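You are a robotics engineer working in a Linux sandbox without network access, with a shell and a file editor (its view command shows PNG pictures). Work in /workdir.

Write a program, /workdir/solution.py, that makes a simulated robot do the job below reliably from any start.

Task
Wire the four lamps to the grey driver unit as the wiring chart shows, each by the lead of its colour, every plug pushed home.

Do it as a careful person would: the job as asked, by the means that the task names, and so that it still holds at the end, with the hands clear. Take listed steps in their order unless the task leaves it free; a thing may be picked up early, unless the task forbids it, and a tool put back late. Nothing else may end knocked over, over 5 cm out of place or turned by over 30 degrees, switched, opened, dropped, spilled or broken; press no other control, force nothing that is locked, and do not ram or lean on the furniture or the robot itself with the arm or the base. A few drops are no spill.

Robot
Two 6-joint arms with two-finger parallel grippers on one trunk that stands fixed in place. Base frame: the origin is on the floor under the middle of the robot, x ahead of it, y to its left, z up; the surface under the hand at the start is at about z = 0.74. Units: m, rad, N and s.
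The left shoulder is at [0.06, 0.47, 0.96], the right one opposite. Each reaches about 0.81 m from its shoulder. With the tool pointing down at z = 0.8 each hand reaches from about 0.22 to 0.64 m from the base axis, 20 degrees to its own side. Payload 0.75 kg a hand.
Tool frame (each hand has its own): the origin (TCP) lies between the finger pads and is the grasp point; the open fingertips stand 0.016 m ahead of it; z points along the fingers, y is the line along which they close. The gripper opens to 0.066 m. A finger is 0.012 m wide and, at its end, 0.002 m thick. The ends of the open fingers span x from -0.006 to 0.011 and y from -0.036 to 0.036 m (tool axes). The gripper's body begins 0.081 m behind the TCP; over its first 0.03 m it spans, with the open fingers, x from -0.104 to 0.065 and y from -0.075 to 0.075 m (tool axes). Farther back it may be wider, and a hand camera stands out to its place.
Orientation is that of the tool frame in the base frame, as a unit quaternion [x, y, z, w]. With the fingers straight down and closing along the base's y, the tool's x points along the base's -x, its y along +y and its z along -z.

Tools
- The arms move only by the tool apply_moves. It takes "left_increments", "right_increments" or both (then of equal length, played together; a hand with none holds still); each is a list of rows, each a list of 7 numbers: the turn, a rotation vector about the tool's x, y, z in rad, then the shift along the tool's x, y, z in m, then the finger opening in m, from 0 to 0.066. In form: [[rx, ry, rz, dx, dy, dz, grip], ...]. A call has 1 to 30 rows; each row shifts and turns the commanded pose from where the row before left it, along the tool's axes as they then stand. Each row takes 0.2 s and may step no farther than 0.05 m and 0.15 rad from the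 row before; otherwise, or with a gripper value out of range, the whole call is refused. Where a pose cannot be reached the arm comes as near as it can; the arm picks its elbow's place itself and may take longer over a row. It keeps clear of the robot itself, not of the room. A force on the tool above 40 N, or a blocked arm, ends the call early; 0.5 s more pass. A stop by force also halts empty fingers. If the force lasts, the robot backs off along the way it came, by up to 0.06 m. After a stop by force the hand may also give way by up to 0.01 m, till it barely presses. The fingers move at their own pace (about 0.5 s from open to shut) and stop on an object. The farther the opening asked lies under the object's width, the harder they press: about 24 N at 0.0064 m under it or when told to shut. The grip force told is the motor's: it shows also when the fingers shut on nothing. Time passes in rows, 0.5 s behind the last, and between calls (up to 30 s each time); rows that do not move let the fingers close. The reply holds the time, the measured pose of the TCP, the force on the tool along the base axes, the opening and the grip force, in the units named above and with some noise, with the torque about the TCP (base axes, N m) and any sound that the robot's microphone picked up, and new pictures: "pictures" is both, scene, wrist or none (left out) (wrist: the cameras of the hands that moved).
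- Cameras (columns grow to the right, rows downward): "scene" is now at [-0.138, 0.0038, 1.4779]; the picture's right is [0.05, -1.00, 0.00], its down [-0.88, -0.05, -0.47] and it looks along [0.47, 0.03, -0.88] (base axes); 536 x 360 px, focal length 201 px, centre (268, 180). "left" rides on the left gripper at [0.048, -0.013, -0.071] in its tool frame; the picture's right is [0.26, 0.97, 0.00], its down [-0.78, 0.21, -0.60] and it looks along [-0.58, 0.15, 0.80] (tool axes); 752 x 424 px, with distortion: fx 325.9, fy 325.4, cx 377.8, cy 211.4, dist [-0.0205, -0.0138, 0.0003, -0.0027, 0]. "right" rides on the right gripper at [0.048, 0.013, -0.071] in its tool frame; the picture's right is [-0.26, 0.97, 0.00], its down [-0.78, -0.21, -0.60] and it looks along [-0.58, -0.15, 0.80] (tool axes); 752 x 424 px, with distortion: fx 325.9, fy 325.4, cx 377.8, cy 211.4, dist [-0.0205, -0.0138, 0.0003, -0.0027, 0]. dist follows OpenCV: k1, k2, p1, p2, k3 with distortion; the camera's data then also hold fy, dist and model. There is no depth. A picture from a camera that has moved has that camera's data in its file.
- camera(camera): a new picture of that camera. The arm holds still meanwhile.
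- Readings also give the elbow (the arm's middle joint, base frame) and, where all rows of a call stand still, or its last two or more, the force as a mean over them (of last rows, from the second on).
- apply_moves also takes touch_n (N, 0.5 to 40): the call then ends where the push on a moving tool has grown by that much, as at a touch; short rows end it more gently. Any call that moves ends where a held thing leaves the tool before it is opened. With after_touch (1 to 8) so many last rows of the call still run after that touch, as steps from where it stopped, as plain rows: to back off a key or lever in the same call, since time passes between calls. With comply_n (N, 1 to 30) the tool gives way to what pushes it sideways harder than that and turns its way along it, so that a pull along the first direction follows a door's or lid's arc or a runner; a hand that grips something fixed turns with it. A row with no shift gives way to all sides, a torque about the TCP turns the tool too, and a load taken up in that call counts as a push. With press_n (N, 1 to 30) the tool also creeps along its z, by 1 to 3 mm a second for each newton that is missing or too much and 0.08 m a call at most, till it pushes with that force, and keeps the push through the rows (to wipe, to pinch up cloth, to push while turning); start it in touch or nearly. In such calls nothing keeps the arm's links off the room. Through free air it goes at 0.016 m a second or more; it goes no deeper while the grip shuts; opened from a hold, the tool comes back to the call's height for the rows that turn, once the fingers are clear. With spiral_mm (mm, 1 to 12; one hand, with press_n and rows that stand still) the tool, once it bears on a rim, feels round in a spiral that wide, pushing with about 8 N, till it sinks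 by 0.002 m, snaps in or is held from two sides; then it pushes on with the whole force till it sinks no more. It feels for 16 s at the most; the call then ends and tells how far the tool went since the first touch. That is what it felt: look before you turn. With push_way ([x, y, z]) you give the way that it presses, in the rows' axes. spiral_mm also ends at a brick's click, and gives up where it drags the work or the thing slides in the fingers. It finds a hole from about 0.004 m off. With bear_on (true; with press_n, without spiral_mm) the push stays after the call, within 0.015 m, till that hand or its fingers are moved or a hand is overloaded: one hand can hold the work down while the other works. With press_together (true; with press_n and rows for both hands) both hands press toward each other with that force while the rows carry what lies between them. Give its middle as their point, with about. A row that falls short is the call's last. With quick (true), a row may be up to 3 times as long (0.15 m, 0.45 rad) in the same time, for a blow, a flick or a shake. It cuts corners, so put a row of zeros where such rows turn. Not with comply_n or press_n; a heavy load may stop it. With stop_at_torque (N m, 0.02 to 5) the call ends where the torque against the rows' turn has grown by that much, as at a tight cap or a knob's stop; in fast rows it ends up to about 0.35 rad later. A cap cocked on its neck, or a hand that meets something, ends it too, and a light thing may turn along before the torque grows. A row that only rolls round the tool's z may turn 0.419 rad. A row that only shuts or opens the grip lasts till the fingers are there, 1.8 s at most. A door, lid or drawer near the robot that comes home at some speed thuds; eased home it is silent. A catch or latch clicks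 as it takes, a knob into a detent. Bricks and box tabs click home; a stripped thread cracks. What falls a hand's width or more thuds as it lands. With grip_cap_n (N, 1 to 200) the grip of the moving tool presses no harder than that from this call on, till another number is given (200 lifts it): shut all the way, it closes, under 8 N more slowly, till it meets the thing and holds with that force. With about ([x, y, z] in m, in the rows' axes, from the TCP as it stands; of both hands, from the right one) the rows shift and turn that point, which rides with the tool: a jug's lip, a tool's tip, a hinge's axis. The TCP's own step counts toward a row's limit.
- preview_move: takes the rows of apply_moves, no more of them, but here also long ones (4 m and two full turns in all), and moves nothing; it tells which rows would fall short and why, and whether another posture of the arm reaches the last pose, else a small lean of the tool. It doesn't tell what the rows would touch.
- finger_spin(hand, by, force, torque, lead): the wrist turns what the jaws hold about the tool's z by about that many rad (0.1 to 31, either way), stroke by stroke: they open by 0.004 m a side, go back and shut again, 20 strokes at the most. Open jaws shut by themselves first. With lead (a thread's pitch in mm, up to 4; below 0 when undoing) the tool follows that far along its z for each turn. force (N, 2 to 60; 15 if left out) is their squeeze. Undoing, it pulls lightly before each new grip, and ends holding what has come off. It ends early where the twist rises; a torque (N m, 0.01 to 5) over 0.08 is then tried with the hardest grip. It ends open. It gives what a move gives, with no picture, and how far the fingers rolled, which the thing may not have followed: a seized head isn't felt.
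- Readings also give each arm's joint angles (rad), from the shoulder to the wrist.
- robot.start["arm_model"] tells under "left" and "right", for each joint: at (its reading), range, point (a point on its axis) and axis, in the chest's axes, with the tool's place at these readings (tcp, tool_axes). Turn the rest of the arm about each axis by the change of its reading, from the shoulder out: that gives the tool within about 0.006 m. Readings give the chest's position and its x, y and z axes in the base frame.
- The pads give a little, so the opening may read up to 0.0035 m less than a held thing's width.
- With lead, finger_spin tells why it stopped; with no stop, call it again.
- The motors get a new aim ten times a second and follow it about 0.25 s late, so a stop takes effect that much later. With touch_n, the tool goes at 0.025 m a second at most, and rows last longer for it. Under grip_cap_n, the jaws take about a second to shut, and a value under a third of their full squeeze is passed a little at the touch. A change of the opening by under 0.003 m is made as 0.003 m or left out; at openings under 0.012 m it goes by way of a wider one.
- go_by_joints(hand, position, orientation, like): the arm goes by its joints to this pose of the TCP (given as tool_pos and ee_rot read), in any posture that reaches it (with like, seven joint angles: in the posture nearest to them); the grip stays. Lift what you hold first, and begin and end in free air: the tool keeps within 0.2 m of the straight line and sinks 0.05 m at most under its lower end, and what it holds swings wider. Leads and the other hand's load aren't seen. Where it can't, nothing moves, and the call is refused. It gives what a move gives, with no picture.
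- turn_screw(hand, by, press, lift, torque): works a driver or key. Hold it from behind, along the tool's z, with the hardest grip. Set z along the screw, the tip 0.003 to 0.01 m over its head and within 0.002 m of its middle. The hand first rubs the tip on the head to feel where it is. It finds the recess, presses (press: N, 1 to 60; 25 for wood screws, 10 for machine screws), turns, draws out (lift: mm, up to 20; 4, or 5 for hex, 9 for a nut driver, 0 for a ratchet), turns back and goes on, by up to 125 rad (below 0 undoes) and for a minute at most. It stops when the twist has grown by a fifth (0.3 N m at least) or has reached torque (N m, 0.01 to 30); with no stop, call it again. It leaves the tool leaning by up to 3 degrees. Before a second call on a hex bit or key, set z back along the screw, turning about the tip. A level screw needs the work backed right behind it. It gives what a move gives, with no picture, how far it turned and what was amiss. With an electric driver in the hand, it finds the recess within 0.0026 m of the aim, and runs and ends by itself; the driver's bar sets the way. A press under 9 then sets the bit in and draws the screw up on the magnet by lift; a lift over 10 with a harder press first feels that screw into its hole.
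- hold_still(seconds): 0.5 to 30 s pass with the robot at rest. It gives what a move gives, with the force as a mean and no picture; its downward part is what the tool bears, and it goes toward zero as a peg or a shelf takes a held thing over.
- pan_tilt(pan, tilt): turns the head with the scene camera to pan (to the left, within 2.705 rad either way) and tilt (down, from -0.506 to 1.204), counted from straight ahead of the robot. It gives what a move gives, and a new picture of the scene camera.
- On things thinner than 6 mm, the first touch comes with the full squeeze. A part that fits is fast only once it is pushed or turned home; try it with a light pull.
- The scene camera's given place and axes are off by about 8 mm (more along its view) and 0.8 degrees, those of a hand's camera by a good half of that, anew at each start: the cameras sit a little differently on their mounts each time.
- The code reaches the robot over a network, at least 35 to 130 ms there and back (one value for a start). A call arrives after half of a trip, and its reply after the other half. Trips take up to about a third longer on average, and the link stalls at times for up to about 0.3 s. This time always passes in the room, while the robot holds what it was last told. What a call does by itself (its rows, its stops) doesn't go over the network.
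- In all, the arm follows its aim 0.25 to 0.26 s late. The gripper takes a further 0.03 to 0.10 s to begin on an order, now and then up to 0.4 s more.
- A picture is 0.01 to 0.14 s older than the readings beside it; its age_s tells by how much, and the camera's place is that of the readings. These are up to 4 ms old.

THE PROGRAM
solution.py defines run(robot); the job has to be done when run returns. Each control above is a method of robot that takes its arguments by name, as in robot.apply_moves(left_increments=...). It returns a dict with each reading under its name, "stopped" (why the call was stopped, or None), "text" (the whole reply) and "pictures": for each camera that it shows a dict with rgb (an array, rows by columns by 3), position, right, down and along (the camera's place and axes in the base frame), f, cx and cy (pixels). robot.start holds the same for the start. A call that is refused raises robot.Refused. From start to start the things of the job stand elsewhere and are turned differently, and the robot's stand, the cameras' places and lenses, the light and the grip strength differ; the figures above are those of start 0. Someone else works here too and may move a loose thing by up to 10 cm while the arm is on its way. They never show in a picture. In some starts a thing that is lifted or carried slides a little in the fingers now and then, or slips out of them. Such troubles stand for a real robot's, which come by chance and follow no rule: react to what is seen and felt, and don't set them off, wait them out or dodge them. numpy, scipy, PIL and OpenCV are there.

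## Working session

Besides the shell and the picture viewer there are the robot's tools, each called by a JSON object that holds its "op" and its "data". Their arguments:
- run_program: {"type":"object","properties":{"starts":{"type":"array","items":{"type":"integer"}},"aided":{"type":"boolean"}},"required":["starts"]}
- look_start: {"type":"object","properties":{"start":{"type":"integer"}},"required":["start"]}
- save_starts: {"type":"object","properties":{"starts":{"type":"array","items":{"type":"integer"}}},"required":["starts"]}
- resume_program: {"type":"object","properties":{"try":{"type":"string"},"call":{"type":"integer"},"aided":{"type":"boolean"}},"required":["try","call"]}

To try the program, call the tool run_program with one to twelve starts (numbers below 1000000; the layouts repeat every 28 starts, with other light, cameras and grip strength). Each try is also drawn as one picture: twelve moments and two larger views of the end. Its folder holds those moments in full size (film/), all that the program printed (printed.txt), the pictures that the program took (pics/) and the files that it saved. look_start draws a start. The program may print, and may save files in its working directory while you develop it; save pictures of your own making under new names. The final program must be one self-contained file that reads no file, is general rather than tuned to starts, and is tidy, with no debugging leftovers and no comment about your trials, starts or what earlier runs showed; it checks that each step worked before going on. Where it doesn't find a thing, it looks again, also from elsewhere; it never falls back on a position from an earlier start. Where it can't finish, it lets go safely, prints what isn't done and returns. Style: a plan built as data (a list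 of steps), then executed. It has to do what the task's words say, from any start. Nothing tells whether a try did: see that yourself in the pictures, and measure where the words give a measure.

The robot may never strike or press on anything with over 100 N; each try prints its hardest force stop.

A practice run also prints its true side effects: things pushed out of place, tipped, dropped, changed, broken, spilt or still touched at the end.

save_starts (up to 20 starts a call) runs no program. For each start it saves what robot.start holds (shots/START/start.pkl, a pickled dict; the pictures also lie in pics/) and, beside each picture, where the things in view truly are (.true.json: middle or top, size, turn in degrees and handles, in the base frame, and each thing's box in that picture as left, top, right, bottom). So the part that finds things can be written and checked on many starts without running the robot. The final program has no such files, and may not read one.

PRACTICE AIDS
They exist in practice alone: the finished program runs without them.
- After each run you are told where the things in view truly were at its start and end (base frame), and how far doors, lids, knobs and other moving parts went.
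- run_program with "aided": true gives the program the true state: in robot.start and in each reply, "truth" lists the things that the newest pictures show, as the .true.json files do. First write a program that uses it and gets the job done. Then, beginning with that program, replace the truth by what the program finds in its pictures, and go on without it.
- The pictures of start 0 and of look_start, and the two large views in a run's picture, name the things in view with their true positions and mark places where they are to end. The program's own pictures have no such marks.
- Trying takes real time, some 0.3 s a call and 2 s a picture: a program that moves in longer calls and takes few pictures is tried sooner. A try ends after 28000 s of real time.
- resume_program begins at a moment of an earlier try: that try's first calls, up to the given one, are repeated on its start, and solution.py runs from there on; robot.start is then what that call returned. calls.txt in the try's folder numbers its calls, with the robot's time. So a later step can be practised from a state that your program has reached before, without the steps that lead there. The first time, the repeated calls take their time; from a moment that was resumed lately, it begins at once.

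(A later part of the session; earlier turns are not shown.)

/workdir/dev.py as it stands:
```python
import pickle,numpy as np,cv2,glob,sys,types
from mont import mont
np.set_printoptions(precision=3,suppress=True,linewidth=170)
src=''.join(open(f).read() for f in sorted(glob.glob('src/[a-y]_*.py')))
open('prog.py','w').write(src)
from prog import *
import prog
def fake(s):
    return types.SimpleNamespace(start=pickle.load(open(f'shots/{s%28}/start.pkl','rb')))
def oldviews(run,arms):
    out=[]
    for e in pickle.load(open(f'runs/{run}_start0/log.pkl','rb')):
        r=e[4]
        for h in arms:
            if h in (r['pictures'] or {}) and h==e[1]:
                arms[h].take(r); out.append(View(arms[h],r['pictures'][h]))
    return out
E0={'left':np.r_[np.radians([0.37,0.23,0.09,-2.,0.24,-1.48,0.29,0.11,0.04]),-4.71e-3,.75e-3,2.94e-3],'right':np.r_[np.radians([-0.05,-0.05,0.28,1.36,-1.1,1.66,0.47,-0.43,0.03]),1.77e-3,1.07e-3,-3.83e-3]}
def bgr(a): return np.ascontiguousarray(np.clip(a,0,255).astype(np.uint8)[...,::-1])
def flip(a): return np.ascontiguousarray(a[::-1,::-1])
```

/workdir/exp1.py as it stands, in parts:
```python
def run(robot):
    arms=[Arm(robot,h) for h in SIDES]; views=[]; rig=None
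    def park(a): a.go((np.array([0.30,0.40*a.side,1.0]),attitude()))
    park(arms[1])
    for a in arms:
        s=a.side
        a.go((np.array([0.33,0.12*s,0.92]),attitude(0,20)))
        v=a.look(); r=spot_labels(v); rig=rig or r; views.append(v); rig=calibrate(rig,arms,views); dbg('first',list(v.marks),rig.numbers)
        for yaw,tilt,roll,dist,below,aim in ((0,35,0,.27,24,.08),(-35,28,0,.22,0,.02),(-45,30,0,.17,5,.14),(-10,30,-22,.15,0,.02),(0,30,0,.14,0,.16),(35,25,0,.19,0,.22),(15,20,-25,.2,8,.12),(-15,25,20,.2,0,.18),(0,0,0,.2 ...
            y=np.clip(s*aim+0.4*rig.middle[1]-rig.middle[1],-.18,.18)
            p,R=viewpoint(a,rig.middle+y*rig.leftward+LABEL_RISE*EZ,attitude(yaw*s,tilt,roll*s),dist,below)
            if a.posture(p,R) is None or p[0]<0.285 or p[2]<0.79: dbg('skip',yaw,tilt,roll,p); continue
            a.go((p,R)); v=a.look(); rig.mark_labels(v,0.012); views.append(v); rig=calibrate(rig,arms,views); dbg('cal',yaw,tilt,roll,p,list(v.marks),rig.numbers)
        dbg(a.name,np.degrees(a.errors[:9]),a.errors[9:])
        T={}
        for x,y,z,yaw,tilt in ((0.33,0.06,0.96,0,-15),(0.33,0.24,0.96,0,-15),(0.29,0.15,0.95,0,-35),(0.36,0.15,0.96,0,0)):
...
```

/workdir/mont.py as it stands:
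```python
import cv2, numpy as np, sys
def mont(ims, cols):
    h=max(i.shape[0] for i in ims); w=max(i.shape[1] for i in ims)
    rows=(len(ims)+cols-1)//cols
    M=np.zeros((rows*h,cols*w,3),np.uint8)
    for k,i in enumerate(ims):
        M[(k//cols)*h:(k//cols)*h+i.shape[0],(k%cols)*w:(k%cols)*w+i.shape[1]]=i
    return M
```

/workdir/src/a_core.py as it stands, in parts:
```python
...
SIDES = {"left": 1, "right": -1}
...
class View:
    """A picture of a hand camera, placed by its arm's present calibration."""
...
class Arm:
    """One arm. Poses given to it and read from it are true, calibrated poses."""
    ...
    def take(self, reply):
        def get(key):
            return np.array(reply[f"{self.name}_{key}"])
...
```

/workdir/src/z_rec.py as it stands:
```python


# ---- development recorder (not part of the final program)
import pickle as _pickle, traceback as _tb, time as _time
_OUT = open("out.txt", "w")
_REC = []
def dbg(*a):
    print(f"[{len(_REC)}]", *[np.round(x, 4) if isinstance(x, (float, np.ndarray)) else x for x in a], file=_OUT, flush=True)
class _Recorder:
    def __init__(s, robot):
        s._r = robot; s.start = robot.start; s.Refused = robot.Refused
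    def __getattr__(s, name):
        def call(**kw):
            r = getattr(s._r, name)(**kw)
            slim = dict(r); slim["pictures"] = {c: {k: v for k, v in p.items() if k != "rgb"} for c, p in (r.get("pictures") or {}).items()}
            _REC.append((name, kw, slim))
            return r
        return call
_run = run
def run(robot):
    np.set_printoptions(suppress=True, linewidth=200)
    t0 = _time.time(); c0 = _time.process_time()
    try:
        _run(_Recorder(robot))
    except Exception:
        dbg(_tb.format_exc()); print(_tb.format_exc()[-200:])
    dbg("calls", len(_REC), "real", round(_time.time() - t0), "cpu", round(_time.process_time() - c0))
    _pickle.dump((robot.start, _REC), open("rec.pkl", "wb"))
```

```bash
cd /workdir; cat $(ls -d runs/* | tail -1)/out.txt | cut -c1-170
```

```text
[3] first ['A', 'B', 'C', 'D'] [ 0.5076  0.1462  0.7795 -0.0049]
[5] cal 0 35 0 [0.3893 0.1367 0.9549] ['1', '2', 'A', 'B', 'C', 'D', '3', '4'] [0.513  0.1394 0.7803 0.0183]
[7] cal -35 28 0 [0.4045 0.1277 0.8594] ['A', 'C', 'D', '3'] [0.5091 0.1449 0.7797 0.0229]
[9] cal -45 30 0 [0.4513 0.2408 0.8475] ['2', 'A', 'B', 'C', 'D'] [0.5076 0.1455 0.7795 0.0209]
[9] skip -10 30 -22 [0.4514 0.0883 0.8279]
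[11] cal 0 30 0 [0.4566 0.2099 0.8219] ['A'] [0.5078 0.1454 0.7793 0.0198]
[13] cal 35 25 0 [0.44   0.2132 0.8502] ['1', '2', 'B'] [0.5079 0.1451 0.7793 0.0196]
[15] cal 15 20 -25 [0.4254 0.182  0.8823] ['A', 'B', 'C', 'D'] [0.5079 0.144  0.7787 0.018 ]
[17] cal -15 25 20 [0.4014 0.2299 0.8452] ['1', '2', 'A', 'B'] [0.5077 0.144  0.7786 0.0172]
[19] cal 0 0 0 [0.4393 0.1802 0.8912] ['A', 'B'] [0.5075 0.1441 0.7785 0.0168]
[21] cal -60 35 -10 [0.4691 0.2083 0.92  ] ['A'] [0.5075 0.144  0.7787 0.0168]
[23] cal 0 35 0 [0.3435 0.1228 0.8023] ['A', 'B', 'C', 'D'] [0.5076 0.1438 0.7792 0.016 ]
[25] cal 0 42 -10 [0.3721 0.1396 0.9373] ['1', '2', 'A', 'B', 'C', 'D', '3'] [0.5076 0.1437 0.7794 0.0155]
[25] left [ 0.0097  0.2359  0.2639 -2.679  -0.6628 -0.0553  0.0783  0.1635 -0.0826] [ 0.0011  0.0034 -0.0054]
[27] survey
[29] survey
[31] survey
[33] survey
[35] hover red plug [0.286 0.376 0.746]
[37] low red plug [0.286 0.376 0.746]
[40] hover green plug [0.395 0.413 0.746]
[42] low green plug [0.395 0.413 0.746]
[45] hover green plug [0.321 0.034 0.746]
[47] low green plug [0.321 0.034 0.746]
[51] first [] [0.5076 0.1437 0.7794 0.0155]
[53] cal 0 35 0 [ 0.3921 -0.0198  0.9538] ['D', '3', '4'] [0.5061 0.1416 0.7795 0.0111]
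[55] cal -35 28 0 [ 0.3972 -0.0142  0.8577] ['C', 'D', '3'] [0.505  0.14   0.7795 0.0076]
[57] cal -45 30 0 [ 0.4493 -0.082   0.8463] ['3', '4'] [0.5038 0.1386 0.7794 0.004 ]
[59] cal -10 30 -22 [0.4467 0.0265 0.8273] ['2', 'A', '3'] [0.5033 0.1378 0.7795 0.0028]
[61] cal 0 30 0 [ 0.4547 -0.0331  0.821 ] ['4'] [0.5031 0.1374 0.7795 0.0023]
[61] skip 35 25 0 [0.4391 0.023  0.8494]
[63] cal 15 20 -25 [ 0.4221 -0.0454  0.882 ] ['D', '3', '4'] [0.5032 0.1375 0.7795 0.0026]
[65] cal -15 25 20 [ 0.399  -0.0342  0.8448] ['3', '4'] [0.5031 0.1372 0.7796 0.0022]
[67] cal 0 0 0 [ 0.4358 -0.0244  0.8912] ['3', '4'] [0.5025 0.1363 0.7796 0.0006]
[69] cal -60 35 -10 [ 0.4628 -0.0954  0.9203] ['4'] [0.5026 0.1365 0.7795 0.001 ]
[71] cal 0 35 0 [ 0.3395 -0.0075  0.8023] ['3', '4'] [0.5026 0.1365 0.7795 0.0011]
[73] cal 0 42 -10 [ 0.3671 -0.0264  0.9369] ['D', '3', '4'] [0.5027 0.1366 0.7796 0.0012]
[73] right [-0.4104  0.2149  0.0738  1.2005 -0.1869  0.8565  0.5188 -0.5091  0.0176] [-0.0023  0.0009  0.001 ]
[75] survey
[77] survey
[79] survey
[81] survey
[82] calls 82 real 258 cpu 24
```

```bash
cd /workdir && sed -i "s/v=a.look(); r=spot_labels(v); rig=rig or r;/v=a.look(); rig=rig or spot_labels(v); (v.marks or rig.mark_labels(v,0.025));/" exp1.py && cat src/a_core.py src/b_rig.py exp1.py src/z_rec.py > solution.py
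```

```text
(no output)
```

{"op": "run_program", "data": {"starts": [10,15,21,24], "aided": true}}

```text
start 10: the program ran to its end; ended at 5 s after 3 calls; force stops 0; side effects: none; picture: runs/014_start10/film.png
truly, at the start (base frame, m): blue lead middle [0.232, 0.145, 0.744]; blue plug middle [0.244, -0.044, 0.747], turned 86.0 degrees; red lead middle [0.257, 0.055, 0.743]; red plug middle [0.284, -0.134, 0.746], turned 29.0 degrees; green lead middle [0.326, 0.044, 0.743]; green plug middle [0.33, 0.237, 0.746], turned -124.0 degrees; green plug middle [0.317, -0.149, 0.746], turned -49.0 degrees; yellow lead middle [0.409, -0.055, 0.743]; yellow plug middle [0.408, 0.137, 0.746], turned -135.0 degrees; yellow plug middle [0.405, -0.248, 0.746], turned -50.0 degrees; brown mailer left inner wall middle [0.343, -0.327, 0.741], turned to 0.0 degrees (shut 90.0, open 0.0); socket lid middle [0.522, -0.305, 0.794], turned to -0.0 degrees (shut 0.0, open 115.0); frosted lens middle [0.378, 0.38, 0.746], turned -90.0 degrees; red sample socket middle [0.518, -0.305, 0.768], turned -90.0 degrees; brown mailer left wall top middle [0.343, -0.364, 0.741], turned to 0.0 degrees (shut 90.0, open 0.0); bezel middle [0.488, 0.415, 0.75], turned -90.0 degrees
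truly, at the end (base frame, m): blue lead middle [0.232, 0.145, 0.744]; blue plug middle [0.244, -0.044, 0.747], turned 86.0 degrees; red lead middle [0.257, 0.055, 0.743]; red plug middle [0.284, -0.134, 0.746], turned 29.0 degrees; green lead middle [0.326, 0.044, 0.743]; green plug middle [0.33, 0.237, 0.746], turned -124.0 degrees; green plug middle [0.317, -0.149, 0.746], turned -49.0 degrees; yellow lead middle [0.409, -0.055, 0.743]; yellow plug middle [0.408, 0.137, 0.746], turned -135.0 degrees; yellow plug middle [0.405, -0.248, 0.746], turned -50.0 degrees; brown mailer left outer wall middle [0.343, -0.402, 0.741], turned to -0.0 degrees (shut 90.0, open 0.0); brown mailer left front ear middle [0.256, -0.416, 0.741], turned to -0.0 degrees (shut 90.0, open 0.0); brown mailer left wall top middle [0.343, -0.364, 0.741], turned to 0.0 degrees (shut 90.0, open 0.0); brown mailer left inner wall middle [0.343, -0.327, 0.741], turned to 0.0 degrees (shut 90.0, open 0.0); brown mailer left back ear middle [0.43, -0.416, 0.741], turned to 0.0 degrees (shut 90.0, open 0.0); brown mailer middle [0.343, -0.53, 0.741], turned -90.0 degrees
truly, parts that move: brown mailer left inner wall turns from 90 (shut) to 0 (open) degrees: 0 at the start, 0 to 0 on the way, 0 at the end; socket lid turns from 0 (shut) to 115 (open) degrees: -0 at the start, -0 to -0 on the way, -0 at the end; brown mailer left wall top turns from 90 (shut) to 0 (open) degrees: 0 at the start, 0 to 0 on the way, 0 at the end; brown mailer left outer wall turns from 90 (shut) to 0 (open) degrees: -0 at the start, -0 to -0 on the way, -0 at the end; brown mailer left front ear turns from 90 (shut) to 0 (open) degrees: -0 at the start, -0 to -0 on the way, -0 at the end; brown mailer left back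 ear turns from 90 (shut) to 0 (open) degrees: 0 at the start, 0 to 0 on the way, 0 at the end
librate(rig,arms,views); dbg('first',list(v.marks),rig.numbers)
                                                       ^^^^^^^^^^^^^^^
AttributeError: 'NoneType' object has no attribute 'mark_labels'

start 15: the program ran to its end; ended at 4 s after 3 calls; force stops 0; side effects: none; picture: runs/014_start15/film.png
truly, at the start (base frame, m): blue lead middle [0.341, -0.141, 0.744]; blue plug middle [0.373, 0.047, 0.746], turned 152.0 degrees; blue plug middle [0.3, -0.329, 0.746], turned -43.0 degrees; red lead middle [0.375, -0.151, 0.743]; red plug middle [0.312, 0.031, 0.746], turned -98.0 degrees; red plug middle [0.422, -0.337, 0.746], turned -37.0 degrees; green lead middle [0.337, 0.016, 0.744]; green plug middle [0.313, 0.205, 0.746], turned -143.0 degrees; green plug middle [0.339, -0.179, 0.747], turned 99.0 degrees; yellow lead middle [0.43, -0.012, 0.743]; yellow plug middle [0.429, 0.181, 0.746], turned -135.0 degrees; yellow plug middle [0.426, -0.204, 0.746], turned -51.0 degrees; frosted lens middle [0.378, 0.28, 0.746], turned -90.0 degrees; reflector middle [0.288, 0.335, 0.75], turned -90.0 degrees; bezel middle [0.488, 0.315, 0.75], turned -90.0 degrees; socket lid middle [0.522, -0.405, 0.794], turned to -0.0 degrees (shut 0.0, open 115.0)
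truly, at the end (base frame, m): blue lead middle [0.341, -0.141, 0.744]; blue plug middle [0.373, 0.047, 0.746], turned 152.0 degrees; blue plug middle [0.3, -0.329, 0.746], turned -43.0 degrees; red lead middle [0.375, -0.151, 0.743]; red plug middle [0.312, 0.031, 0.746], turned -98.0 degrees; red plug middle [0.422, -0.337, 0.746], turned -37.0 degrees; green lead middle [0.337, 0.016, 0.744]; green plug middle [0.313, 0.205, 0.746], turned -143.0 degrees; green plug middle [0.339, -0.179, 0.747], turned 99.0 degrees; yellow lead middle [0.43, -0.012, 0.743]; yellow plug middle [0.429, 0.181, 0.746], turned -135.0 degrees; yellow plug middle [0.426, -0.204, 0.746], turned -51.0 degrees; frosted lens middle [0.378, 0.28, 0.746], turned -90.0 degrees; brown mailer left inner wall middle [0.343, -0.427, 0.741], turned to 0.0 degrees (shut 90.0, open 0.0); brown mailer left wall top middle [0.343, -0.464, 0.741], turned to 0.0 degrees (shut 90.0, open 0.0); reflector middle [0.288, 0.335, 0.75], turned -90.0 degrees
truly, parts that move: socket lid turns from 0 (shut) to 115 (open) degrees: -0 at the start, -0 to -0 on the way, -0 at the end; brown mailer left inner wall turns from 90 (shut) to 0 (open) degrees: 0 at the start, 0 to 0 on the way, 0 at the end; brown mailer left wall top turns from 90 (shut) to 0 (open) degrees: 0 at the start, 0 to 0 on the way, 0 at the end; brown mailer left outer wall turns from 90 (shut) to 0 (open) degrees: -0 at the start, -0 to -0 on the way, -0 at the end; brown mailer left front ear turns from 90 (shut) to 0 (open) degrees: -0 at the start, -0 to -0 on the way, -0 at the end
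librate(rig,arms,views); dbg('first',list(v.marks),rig.numbers)
                                                       ^^^^^^^^^^^^^^^
AttributeError: 'NoneType' object has no attribute 'mark_labels'

start 21: the program ran to its end; ended at 5 s after 3 calls; force stops 0; side effects: none; picture: runs/014_start21/film.png
truly, at the start (base frame, m): blue lead middle [0.262, 0.065, 0.743]; blue plug middle [0.299, 0.254, 0.746], turned -147.0 degrees; red lead middle [0.397, 0.062, 0.745]; red plug middle [0.375, 0.254, 0.746], turned -144.0 degrees; red plug middle [0.431, -0.127, 0.746], turned -54.0 degrees; green lead middle [0.376, 0.067, 0.743]; green plug middle [0.412, 0.256, 0.746], turned -134.0 degrees; green plug middle [0.335, -0.121, 0.746], turned -57.0 degrees; yellow lead middle [0.371, -0.064, 0.743]; yellow plug middle [0.403, 0.126, 0.746], turned -152.0 degrees; yellow plug middle [0.335, -0.253, 0.746], turned -60.0 degrees; socket lid middle [0.522, -0.355, 0.794], turned to -0.0 degrees (shut 0.0, open 115.0); brown mailer left inner wall middle [0.343, -0.377, 0.741], turned to 0.0 degrees (shut 90.0, open 0.0); red sample socket middle [0.518, -0.355, 0.768], turned -90.0 degrees; brown mailer left wall top middle [0.343, -0.414, 0.741], turned to 0.0 degrees (shut 90.0, open 0.0); brown mailer left outer wall middle [0.343, -0.452, 0.741], turned to -0.0 degrees (shut 90.0, open 0.0)
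truly, at the end (base frame, m): blue lead middle [0.262, 0.065, 0.743]; blue plug middle [0.299, 0.254, 0.746], turned -147.0 degrees; red lead middle [0.397, 0.062, 0.745]; red plug middle [0.375, 0.254, 0.746], turned -144.0 degrees; red plug middle [0.431, -0.127, 0.746], turned -54.0 degrees; green lead middle [0.376, 0.067, 0.743]; green plug middle [0.412, 0.256, 0.746], turned -134.0 degrees; green plug middle [0.335, -0.121, 0.746], turned -57.0 degrees; yellow lead middle [0.371, -0.064, 0.743]; yellow plug middle [0.403, 0.126, 0.746], turned -152.0 degrees; yellow plug middle [0.335, -0.253, 0.746], turned -60.0 degrees; brown mailer left wall top middle [0.343, -0.414, 0.741], turned to 0.0 degrees (shut 90.0, open 0.0); brown mailer left inner wall middle [0.343, -0.377, 0.741], turned to 0.0 degrees (shut 90.0, open 0.0); brown mailer left outer wall middle [0.343, -0.452, 0.741], turned to -0.0 degrees (shut 90.0, open 0.0); brown mailer left front ear middle [0.256, -0.466, 0.741], turned to -0.0 degrees (shut 90.0, open 0.0); frosted lens middle [0.378, 0.33, 0.746], turned -90.0 degrees
truly, parts that move: socket lid turns from 0 (shut) to 115 (open) degrees: -0 at the start, -0 to -0 on the way, -0 at the end; brown mailer left inner wall turns from 90 (shut) to 0 (open) degrees: 0 at the start, 0 to 0 on the way, 0 at the end; brown mailer left wall top turns from 90 (shut) to 0 (open) degrees: 0 at the start, 0 to 0 on the way, 0 at the end; brown mailer left outer wall turns from 90 (shut) to 0 (open) degrees: -0 at the start, -0 to -0 on the way, -0 at the end; brown mailer left front ear turns from 90 (shut) to 0 (open) degrees: -0 at the start, -0 to -0 on the way, -0 at the end; brown mailer left back ear turns from 90 (shut) to 0 (open)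 degrees: 0 at the start, 0 to 0 on the way, 0 at the end
librate(rig,arms,views); dbg('first',list(v.marks),rig.numbers)
                                                       ^^^^^^^^^^^^^^^
AttributeError: 'NoneType' object has no attribute 'mark_labels'

start 24: the program ran to its end; ended at 5 s after 3 calls; force stops 0; side effects: none; picture: runs/014_start24/film.png
truly, at the start (base frame, m): blue lead middle [0.239, -0.07, 0.743]; blue plug middle [0.239, 0.123, 0.746], turned -136.0 degrees; blue plug middle [0.235, -0.262, 0.746], turned -54.0 degrees; red lead middle [0.391, -0.096, 0.743]; red plug middle [0.434, 0.092, 0.746], turned -129.0 degrees; red plug middle [0.345, -0.283, 0.746], turned -76.0 degrees; green lead middle [0.377, -0.018, 0.744]; green plug middle [0.319, 0.166, 0.746], turned -2.0 degrees; green plug middle [0.432, -0.203, 0.746], turned -149.0 degrees; yellow lead middle [0.42, 0.092, 0.744]; yellow plug middle [0.494, 0.272, 0.746], turned -156.0 degrees; yellow plug middle [0.395, -0.1, 0.747], turned 60.0 degrees; frosted lens middle [0.378, 0.33, 0.746], turned -90.0 degrees; reflector middle [0.288, 0.385, 0.75], turned -90.0 degrees; bezel middle [0.488, 0.365, 0.75], turned -90.0 degrees; brown mailer left inner wall middle [0.343, -0.377, 0.741], turned to 0.0 degrees (shut 90.0, open 0.0)
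truly, at the end (base frame, m): blue lead middle [0.239, -0.07, 0.743]; blue plug middle [0.239, 0.123, 0.746], turned -136.0 degrees; blue plug middle [0.235, -0.262, 0.746], turned -54.0 degrees; red lead middle [0.391, -0.096, 0.743]; red plug middle [0.434, 0.092, 0.746], turned -129.0 degrees; red plug middle [0.345, -0.283, 0.746], turned -76.0 degrees; green lead middle [0.377, -0.018, 0.744]; green plug middle [0.319, 0.166, 0.746], turned -2.0 degrees; green plug middle [0.432, -0.203, 0.746], turned -149.0 degrees; yellow lead middle [0.42, 0.092, 0.744]; yellow plug middle [0.494, 0.272, 0.746], turned -156.0 degrees; yellow plug middle [0.395, -0.1, 0.747], turned 60.0 degrees; brown mailer left wall top middle [0.343, -0.414, 0.741], turned to 0.0 degrees (shut 90.0, open 0.0); brown mailer left inner wall middle [0.343, -0.377, 0.741], turned to 0.0 degrees (shut 90.0, open 0.0); brown mailer left outer wall middle [0.343, -0.452, 0.741], turned to -0.0 degrees (shut 90.0, open 0.0); brown mailer left front ear middle [0.256, -0.466, 0.741], turned to -0.0 degrees (shut 90.0, open 0.0)
truly, parts that move: brown mailer left inner wall turns from 90 (shut) to 0 (open) degrees: 0 at the start, 0 to 0 on the way, 0 at the end; brown mailer left wall top turns from 90 (shut) to 0 (open) degrees: 0 at the start, 0 to 0 on the way, 0 at the end; brown mailer left outer wall turns from 90 (shut) to 0 (open) degrees: -0 at the start, -0 to -0 on the way, -0 at the end; brown mailer left front ear turns from 90 (shut) to 0 (open) degrees: -0 at the start, -0 to -0 on the way, -0 at the end
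librate(rig,arms,views); dbg('first',list(v.marks),rig.numbers)
                                                       ^^^^^^^^^^^^^^^
AttributeError: 'NoneType' object has no attribute 'mark_labels'
```

```bash
cd /workdir; grep -hE "first|left \[|right \[|calls|Error" runs/014*/out.txt | cut -c1-170
```

```text
    v=a.look(); rig=rig or spot_labels(v); (v.marks or rig.mark_labels(v,0.025)); views.append(v); rig=calibrate(rig,arms,views); dbg('first',list(v.marks),rig.numbers)
AttributeError: 'NoneType' object has no attribute 'mark_labels'
[3] calls 3 real 8 cpu 1
    v=a.look(); rig=rig or spot_labels(v); (v.marks or rig.mark_labels(v,0.025)); views.append(v); rig=calibrate(rig,arms,views); dbg('first',list(v.marks),rig.numbers)
AttributeError: 'NoneType' object has no attribute 'mark_labels'
[3] calls 3 real 7 cpu 1
    v=a.look(); rig=rig or spot_labels(v); (v.marks or rig.mark_labels(v,0.025)); views.append(v); rig=calibrate(rig,arms,views); dbg('first',list(v.marks),rig.numbers)
AttributeError: 'NoneType' object has no attribute 'mark_labels'
[3] calls 3 real 8 cpu 1
    v=a.look(); rig=rig or spot_labels(v); (v.marks or rig.mark_labels(v,0.025)); views.append(v); rig=calibrate(rig,arms,views); dbg('first',list(v.marks),rig.numbers)
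AttributeError: 'NoneType' object has no attribute 'mark_labels'
[3] calls 3 real 8 cpu 1
```

```bash
cd /workdir && cat >> dev.py <<'E'
def load(d):
    """start, calls of a recorded run; pictures are read lazily"""
    d=glob.glob(f'runs/{d}')[0]; start,rec=pickle.load(open(d+'/rec.pkl','rb')); return d,start,rec
def reply(d,rec,i):
    r=dict(rec[i][2]); r['pictures']={c:dict(p,rgb=cv2.imread(f'{d}/pics/{i+1:03d}_{c}.png')[...,::-1].copy()) for c,p in r['pictures'].items()}; return r
def runviews(name):
    d,start,rec=load(name); rb=types.SimpleNamespace(start=start); A={h:Arm(rb,h) for h in SIDES}; V={}
    for i,c in enumerate(rec):
        for h in c[2]['pictures']:
            if h in A:
                r=reply(d,rec,i); A[h].take(r); V[i+1]=View(A[h],r['pictures'][h]); V[i+1].truth=r.get('truth',[]); V[i+1].n=i+1
    return A,V
E
python - <<'E'
from dev import *
ims=[flip(bgr(runviews(f'014_start{s}')[1][3].rgb)) for s in (10,15,21,24)]
V=runviews('013*')[1]; ims+=[flip(bgr(V[i].rgb)) for i in (5,23)]
cv2.imwrite('v/a.png',cv2.resize(mont(ims,3),None,fx=.6,fy=.6,interpolation=cv2.INTER_AREA))
E
```

```text
[ WARN:0@0.404] global loadsave.cpp:275 findDecoder imread_('runs/013_start9/pics/003_left.png'): can't open/read file: check file path/integrity
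Traceback (most recent call last):
  File "<stdin>", line 3, in <module>
  File "/workdir/dev.py", line 31, in runviews
    r=reply(d,rec,i); A[h].take(r); V[i+1]=View(A[h],r['pictures'][h]); V[i+1].truth=r.get('truth',[]); V[i+1].n=i+1
  File "/workdir/dev.py", line 25, in reply
    r=dict(rec[i][2]); r['pictures']={c:dict(p,rgb=cv2.imread(f'{d}/pics/{i+1:03d}_{c}.png')[...,::-1].copy()) for c,p in r['pictures'].items()}; return r
                                                   ~~~~~~~~~~~~~~~~~~~~~~~~~~~~~~~~~~~~~~~~~^^^^^^^^^^
TypeError: 'NoneType' object is not subscriptable
```

View /workdir/v/a.png

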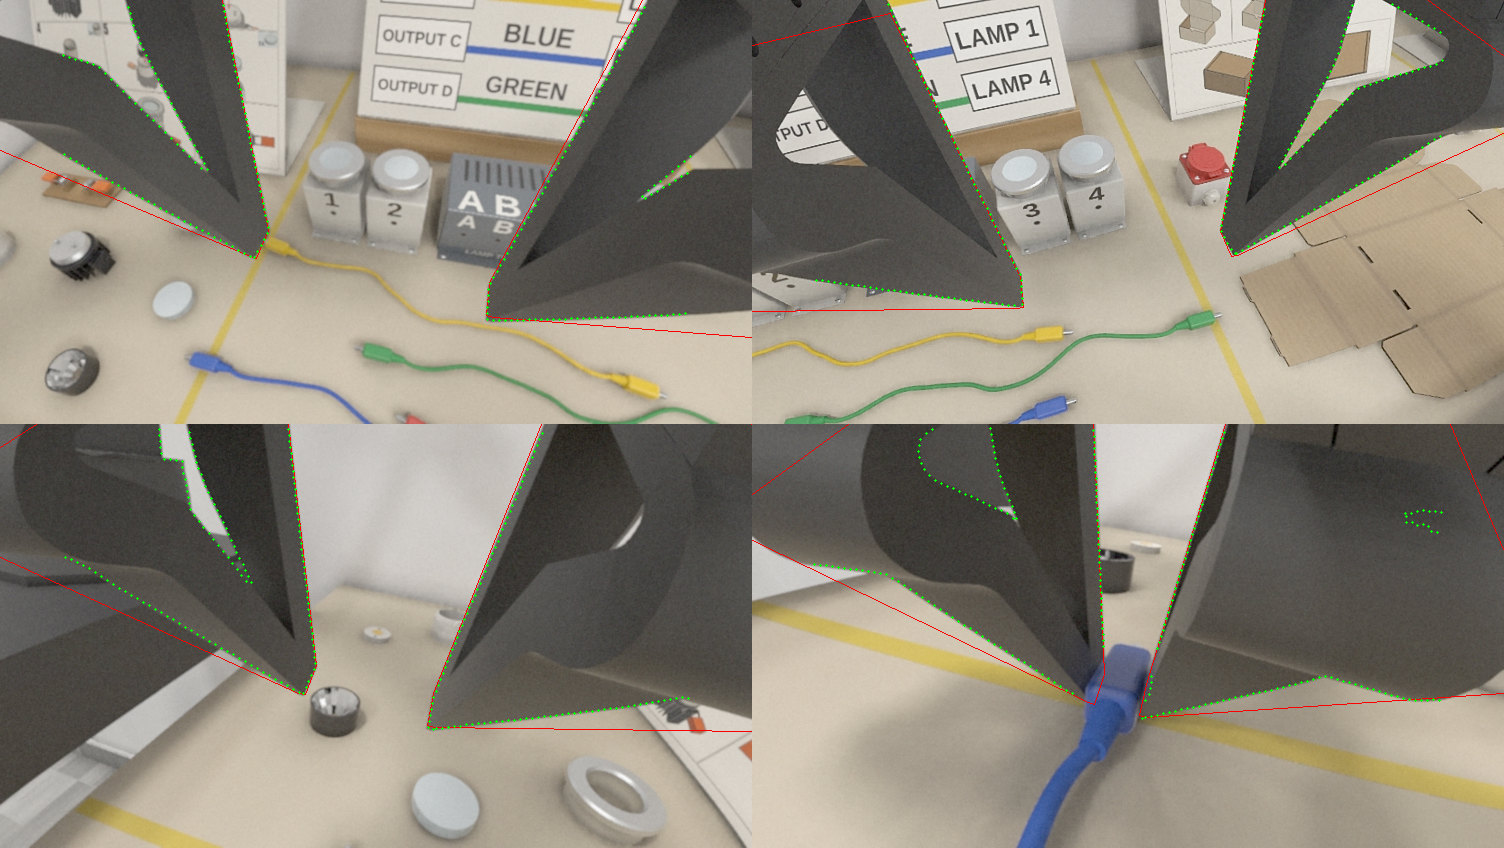

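```bash
cd /workdir && rm v/a.png; ls runs/013*/pics | grep png | tr '\n' ' '; ls runs/013*; head -8 runs/013*/calls.txt | cut -c1-150; python - <<'E'
from dev import *
d,s,rec=load('013*'); print([i+1 for i,c in enumerate(rec) if c[2]['pictures']])
E
```

```text
000_left.png 000_right.png 000_scene.png 004_left.png 006_left.png 009_left.png 011_left.png 014_left.png 016_left.png 019_left.png 021_left.png 024_left.png 026_left.png 029_left.png 031_left.png 034_left.png 036_left.png 038_left.png 041_left.png 044_left.png 046_left.png 050_left.png 052_left.png 056_left.png 058_left.png 063_right.png 066_right.png 068_right.png 071_right.png 074_right.png 076_right.png 079_right.png 081_right.png 084_right.png 086_right.png 089_right.png 091_right.png 094_right.png 096_right.png 098_right.png 101_right.png calls.txt
film
film.png
out.txt
pics
printed.txt
rec.pkl
solution.py
1 3.2 s apply_moves
2 5.9 s apply_moves
3 6.7 s apply_moves
4 9.2 s apply_moves
5 9.9 s apply_moves
6 12.0 s apply_moves
7 12.7 s apply_moves
8 14.8 s apply_moves
[3, 5, 7, 9, 11, 13, 15, 17, 19, 21, 23, 25, 27, 29, 31, 33, 35, 37, 40, 42, 45, 47, 51, 53, 55, 57, 59, 61, 63, 65, 67, 69, 71, 73, 75, 77, 79, 81]
```

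```bash
cd /workdir && python - <<'E'
s=open('dev.py').read()
a=s.index('def reply('); b=s.index('def runviews')
s=s[:a]+'''def reply(d,rec,i):
    r=dict(rec[i][2]); out={}
    for c,p in r['pictures'].items():
        fs=sorted((f for f in glob.glob(f'{d}/pics/*_{c}.png') if not f.split('/')[-1].startswith('000')),key=lambda f:int(f.split('/')[-1].split('_')[0]))
        k=sum(c in x[2]['pictures'] for x in rec[:i]); out[c]=dict(p,rgb=cv2.imread(fs[k])[...,::-1].copy())
    r['pictures']=out; return r
'''+s[b:]
open('dev.py','w').write(s)
E
python - <<'E'
from dev import *
ims=[flip(bgr(runviews(f'014_start{s}')[1][3].rgb)) for s in (10,15,21,24)]
V=runviews('013*')[1]; ims+=[flip(bgr(V[i].rgb)) for i in (5,23)]
cv2.imwrite('v/a.png',cv2.resize(mont(ims,3),None,fx=.6,fy=.6,interpolation=cv2.INTER_AREA))
E
```

```text
(no output)
```

View /workdir/v/a.png

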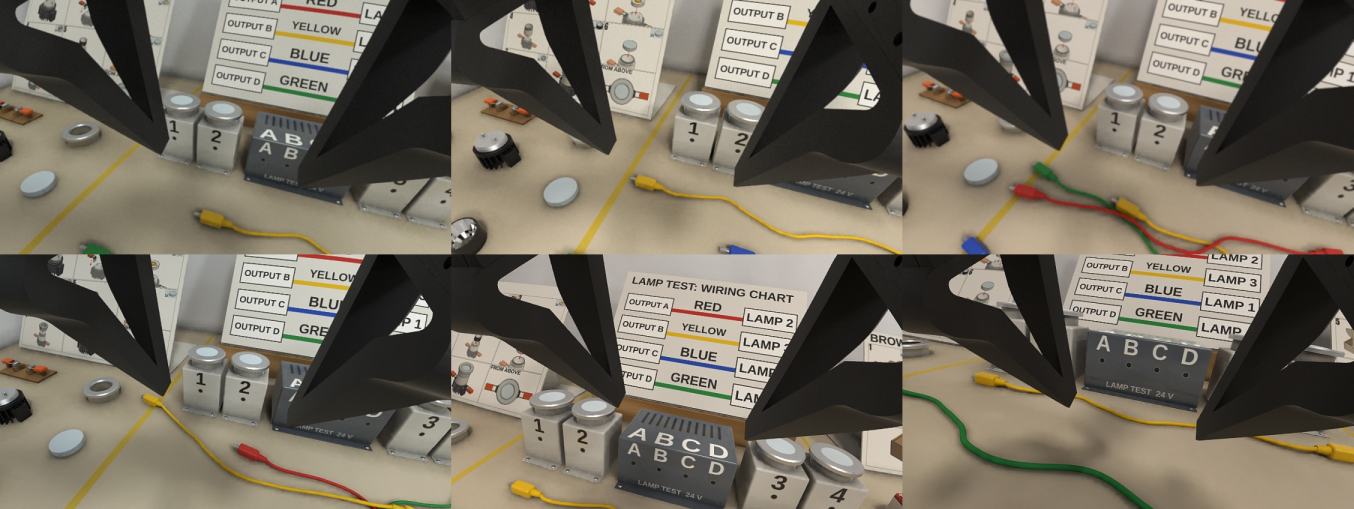

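```bash
cd /workdir && rm -rf runs/014* && sed -i "s/a.go((np.array(\[0.33,0.12\*s,0.92\]),attitude(0,20)))/a.go((np.array([0.37,0.05*s,0.96]),attitude(0,35)))/" exp1.py && cat src/a_core.py src/b_rig.py exp1.py src/z_rec.py > solution.py
```

```text
(no output)
```

{"op": "run_program", "data": {"starts": [15,21,24], "aided": true}}

```text
start 15: the program ran to its end; ended at 153 s after 91 calls; force stops 0; side effects: none; picture: runs/015_start15/film.png
truly, at the start (base frame, m): blue lead middle [0.341, -0.141, 0.744]; blue plug middle [0.373, 0.047, 0.746], turned 152.0 degrees; blue plug middle [0.3, -0.329, 0.746], turned -43.0 degrees; red lead middle [0.375, -0.151, 0.743]; red plug middle [0.312, 0.031, 0.746], turned -98.0 degrees; red plug middle [0.422, -0.337, 0.746], turned -37.0 degrees; green lead middle [0.337, 0.016, 0.744]; green plug middle [0.313, 0.205, 0.746], turned -143.0 degrees; green plug middle [0.339, -0.179, 0.747], turned 99.0 degrees; yellow lead middle [0.43, -0.012, 0.743]; yellow plug middle [0.429, 0.181, 0.746], turned -135.0 degrees; yellow plug middle [0.426, -0.204, 0.746], turned -51.0 degrees; frosted lens middle [0.378, 0.28, 0.746], turned -90.0 degrees; reflector middle [0.288, 0.335, 0.75], turned -90.0 degrees; bezel middle [0.488, 0.315, 0.75], turned -90.0 degrees; socket lid middle [0.522, -0.405, 0.794], turned to -0.0 degrees (shut 0.0, open 115.0)
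truly, at the end (base frame, m): blue lead middle [0.341, -0.141, 0.744]; blue plug middle [0.3, -0.329, 0.746], turned -43.0 degrees; red lead middle [0.375, -0.151, 0.743]; red plug middle [0.312, 0.031, 0.746], turned -98.0 degrees; red plug middle [0.422, -0.337, 0.746], turned -37.0 degrees; green lead middle [0.337, 0.016, 0.744]; green plug middle [0.313, 0.205, 0.746], turned -143.0 degrees; green plug middle [0.339, -0.179, 0.747], turned 99.0 degrees; yellow lead middle [0.43, -0.012, 0.743]; yellow plug middle [0.426, -0.204, 0.746], turned -51.0 degrees; heat sink middle [0.398, 0.415, 0.763], turned -90.0 degrees; reflector middle [0.288, 0.335, 0.75], turned -90.0 degrees; led module middle [0.288, 0.505, 0.744], turned -90.0 degrees; frosted lens middle [0.378, 0.28, 0.746], turned -90.0 degrees; socket lid middle [0.522, -0.405, 0.794], turned to -0.0 degrees (shut 0.0, open 115.0); brown mailer left inner wall middle [0.343, -0.427, 0.741], turned to 0.0 degrees (shut 90.0, open 0.0)
truly, parts that move: socket lid turns from 0 (shut) to 115 (open) degrees: -0 at the start, -0 to -0 on the way, -0 at the end; brown mailer left inner wall turns from 90 (shut) to 0 (open) degrees: 0 at the start, 0 to 0 on the way, 0 at the end; brown mailer left wall top turns from 90 (shut) to 0 (open) degrees: 0 at the start, 0 to 0 on the way, 0 at the end; brown mailer left outer wall turns from 90 (shut) to 0 (open) degrees: -0 at the start, -0 to -0 on the way, -0 at the end; brown mailer left front ear turns from 90 (shut) to 0 (open) degrees: -0 at the start, -0 to -0 on the way, -0 at the end

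start 21: the program ran to its end; ended at 156 s after 96 calls; force stops 0; side effects: none; picture: runs/015_start21/film.png
truly, at the start (base frame, m): blue lead middle [0.262, 0.065, 0.743]; blue plug middle [0.299, 0.254, 0.746], turned -147.0 degrees; red lead middle [0.397, 0.062, 0.745]; red plug middle [0.375, 0.254, 0.746], turned -144.0 degrees; red plug middle [0.431, -0.127, 0.746], turned -54.0 degrees; green lead middle [0.376, 0.067, 0.743]; green plug middle [0.412, 0.256, 0.746], turned -134.0 degrees; green plug middle [0.335, -0.121, 0.746], turned -57.0 degrees; yellow lead middle [0.371, -0.064, 0.743]; yellow plug middle [0.403, 0.126, 0.746], turned -152.0 degrees; yellow plug middle [0.335, -0.253, 0.746], turned -60.0 degrees; socket lid middle [0.522, -0.355, 0.794], turned to -0.0 degrees (shut 0.0, open 115.0); brown mailer left inner wall middle [0.343, -0.377, 0.741], turned to 0.0 degrees (shut 90.0, open 0.0); red sample socket middle [0.518, -0.355, 0.768], turned -90.0 degrees; brown mailer left wall top middle [0.343, -0.414, 0.741], turned to 0.0 degrees (shut 90.0, open 0.0); brown mailer left outer wall middle [0.343, -0.452, 0.741], turned to -0.0 degrees (shut 90.0, open 0.0)
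truly, at the end (base frame, m): blue lead middle [0.262, 0.065, 0.743]; blue plug middle [0.299, 0.254, 0.746], turned -147.0 degrees; red lead middle [0.397, 0.062, 0.745]; red plug middle [0.375, 0.254, 0.746], turned -144.0 degrees; red plug middle [0.431, -0.127, 0.746], turned -54.0 degrees; green lead middle [0.376, 0.067, 0.743]; green plug middle [0.412, 0.256, 0.746], turned -134.0 degrees; green plug middle [0.335, -0.121, 0.746], turned -57.0 degrees; yellow lead middle [0.371, -0.064, 0.743]; yellow plug middle [0.403, 0.126, 0.746], turned -152.0 degrees; yellow plug middle [0.335, -0.253, 0.746], turned -60.0 degrees; reflector middle [0.288, 0.385, 0.75], turned -90.0 degrees; brown mailer left wall top middle [0.343, -0.414, 0.741], turned to 0.0 degrees (shut 90.0, open 0.0); brown mailer left inner wall middle [0.343, -0.377, 0.741], turned to 0.0 degrees (shut 90.0, open 0.0); brown mailer left outer wall middle [0.343, -0.452, 0.741], turned to -0.0 degrees (shut 90.0, open 0.0); brown mailer left front ear middle [0.256, -0.466, 0.741], turned to -0.0 degrees (shut 90.0, open 0.0)
truly, parts that move: socket lid turns from 0 (shut) to 115 (open) degrees: -0 at the start, -0 to -0 on the way, -0 at the end; brown mailer left inner wall turns from 90 (shut) to 0 (open) degrees: 0 at the start, 0 to 0 on the way, 0 at the end; brown mailer left wall top turns from 90 (shut) to 0 (open) degrees: 0 at the start, 0 to 0 on the way, 0 at the end; brown mailer left outer wall turns from 90 (shut) to 0 (open) degrees: -0 at the start, -0 to -0 on the way, -0 at the end; brown mailer left front ear turns from 90 (shut) to 0 (open) degrees: -0 at the start, -0 to -0 on the way, -0 at the end; brown mailer left back ear turns from 90 (shut) to 0 (open) degrees: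 0 at the start, 0 to 0 on the way, 0 at the end

start 24: the program ran to its end; ended at 140 s after 81 calls; force stops 0; side effects: none; picture: runs/015_start24/film.png
truly, at the start (base frame, m): blue lead middle [0.239, -0.07, 0.743]; blue plug middle [0.239, 0.123, 0.746], turned -136.0 degrees; blue plug middle [0.235, -0.262, 0.746], turned -54.0 degrees; red lead middle [0.391, -0.096, 0.743]; red plug middle [0.434, 0.092, 0.746], turned -129.0 degrees; red plug middle [0.345, -0.283, 0.746], turned -76.0 degrees; green lead middle [0.377, -0.018, 0.744]; green plug middle [0.319, 0.166, 0.746], turned -2.0 degrees; green plug middle [0.432, -0.203, 0.746], turned -149.0 degrees; yellow lead middle [0.42, 0.092, 0.744]; yellow plug middle [0.494, 0.272, 0.746], turned -156.0 degrees; yellow plug middle [0.395, -0.1, 0.747], turned 60.0 degrees; frosted lens middle [0.378, 0.33, 0.746], turned -90.0 degrees; reflector middle [0.288, 0.385, 0.75], turned -90.0 degrees; bezel middle [0.488, 0.365, 0.75], turned -90.0 degrees; brown mailer left inner wall middle [0.343, -0.377, 0.741], turned to 0.0 degrees (shut 90.0, open 0.0)
truly, at the end (base frame, m): blue lead middle [0.239, -0.07, 0.743]; blue plug middle [0.239, 0.123, 0.746], turned -136.0 degrees; blue plug middle [0.235, -0.262, 0.746], turned -54.0 degrees; red lead middle [0.391, -0.096, 0.743]; red plug middle [0.345, -0.283, 0.746], turned -76.0 degrees; green lead middle [0.377, -0.018, 0.744]; green plug middle [0.319, 0.166, 0.746], turned -2.0 degrees; green plug middle [0.432, -0.203, 0.746], turned -149.0 degrees; yellow lead middle [0.42, 0.092, 0.744]; yellow plug middle [0.395, -0.1, 0.747], turned 60.0 degrees; reflector middle [0.288, 0.385, 0.75], turned -90.0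 degrees; brown mailer left wall top middle [0.343, -0.414, 0.741], turned to 0.0 degrees (shut 90.0, open 0.0); brown mailer left inner wall middle [0.343, -0.377, 0.741], turned to 0.0 degrees (shut 90.0, open 0.0); brown mailer left outer wall middle [0.343, -0.452, 0.741], turned to -0.0 degrees (shut 90.0, open 0.0); brown mailer left front ear middle [0.256, -0.466, 0.741], turned to -0.0 degrees (shut 90.0, open 0.0); heat sink middle [0.398, 0.465, 0.763], turned -90.0 degrees
truly, parts that move: brown mailer left inner wall turns from 90 (shut) to 0 (open) degrees: 0 at the start, 0 to 0 on the way, 0 at the end; brown mailer left wall top turns from 90 (shut) to 0 (open) degrees: 0 at the start, 0 to 0 on the way, 0 at the end; brown mailer left outer wall turns from 90 (shut) to 0 (open) degrees: -0 at the start, -0 to -0 on the way, -0 at the end; brown mailer left front ear turns from 90 (shut) to 0 (open) degrees: -0 at the start, -0 to -0 on the way, -0 at the end; socket lid turns from 0 (shut) to 115 (open) degrees: -0 at the start, -0 to -0 on the way, -0 at the end; brown mailer left back ear turns from 90 (shut) to 0 (open) degrees: 0 at the start, 0 to 0 on the way, 0 at the end
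```

```bash
cd /workdir; grep -hE "first|left \[|right \[|calls|Error" runs/015*/out.txt | cut -c1-170
```

```text
[3] first ['1', '2', 'A', 'B', 'C'] [ 0.5011 -0.0685  0.7801 -0.0272]
[27] left [-0.0062 -0.4253  0.2112  1.9864  1.2396  0.1672  0.2485 -0.3468  0.0098] [ 0.0014 -0.0013 -0.0055]
[43] first ['1', '2', 'A', 'B', 'C', 'D', '3'] [ 0.4931 -0.0699  0.7824 -0.0078]
[67] right [ 1.3842  0.0957  0.1298 -4.2574  1.3872 -0.7024  0.0869  0.2725 -0.0197] [0.0046 0.0002 0.0003]
[91] calls 91 real 257 cpu 28
[3] first ['2', 'A', 'B', 'C', 'D'] [ 0.4903 -0.0289  0.7807 -0.0213]
[27] left [-0.0132 -0.2392  0.263   4.0369  0.2199  0.5418  0.0896 -0.3797 -0.071 ] [-0.0012  0.0019  0.0028]
[53] first ['2', 'A', 'B', 'C', 'D'] [ 0.4931 -0.0241  0.7804 -0.0154]
[77] right [-0.5917  0.1881 -0.483   1.7357  1.1713 -1.6016  0.0336 -0.8232 -0.072 ] [-0.0001 -0.0012  0.0017]
[96] calls 96 real 264 cpu 31
[3] first ['1', '2', 'A', 'B', 'C', 'D'] [ 0.5103 -0.0131  0.7798  0.0153]
[27] left [ 0.0056 -0.3023  0.3909 -1.7776 -0.3792  0.1829  0.1315 -0.1664 -0.0382] [ 0.0067 -0.0006 -0.0028]
[43] first ['2', 'A', 'B', 'C', 'D', '3'] [ 0.5061 -0.0104  0.7824  0.0061]
[67] right [ 0.9884  0.5533 -0.811  -2.444   0.2879  0.9016  0.3577 -0.0115 -0.0029] [ 0.0009  0.0028 -0.0028]
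[81] calls 81 real 242 cpu 30
```

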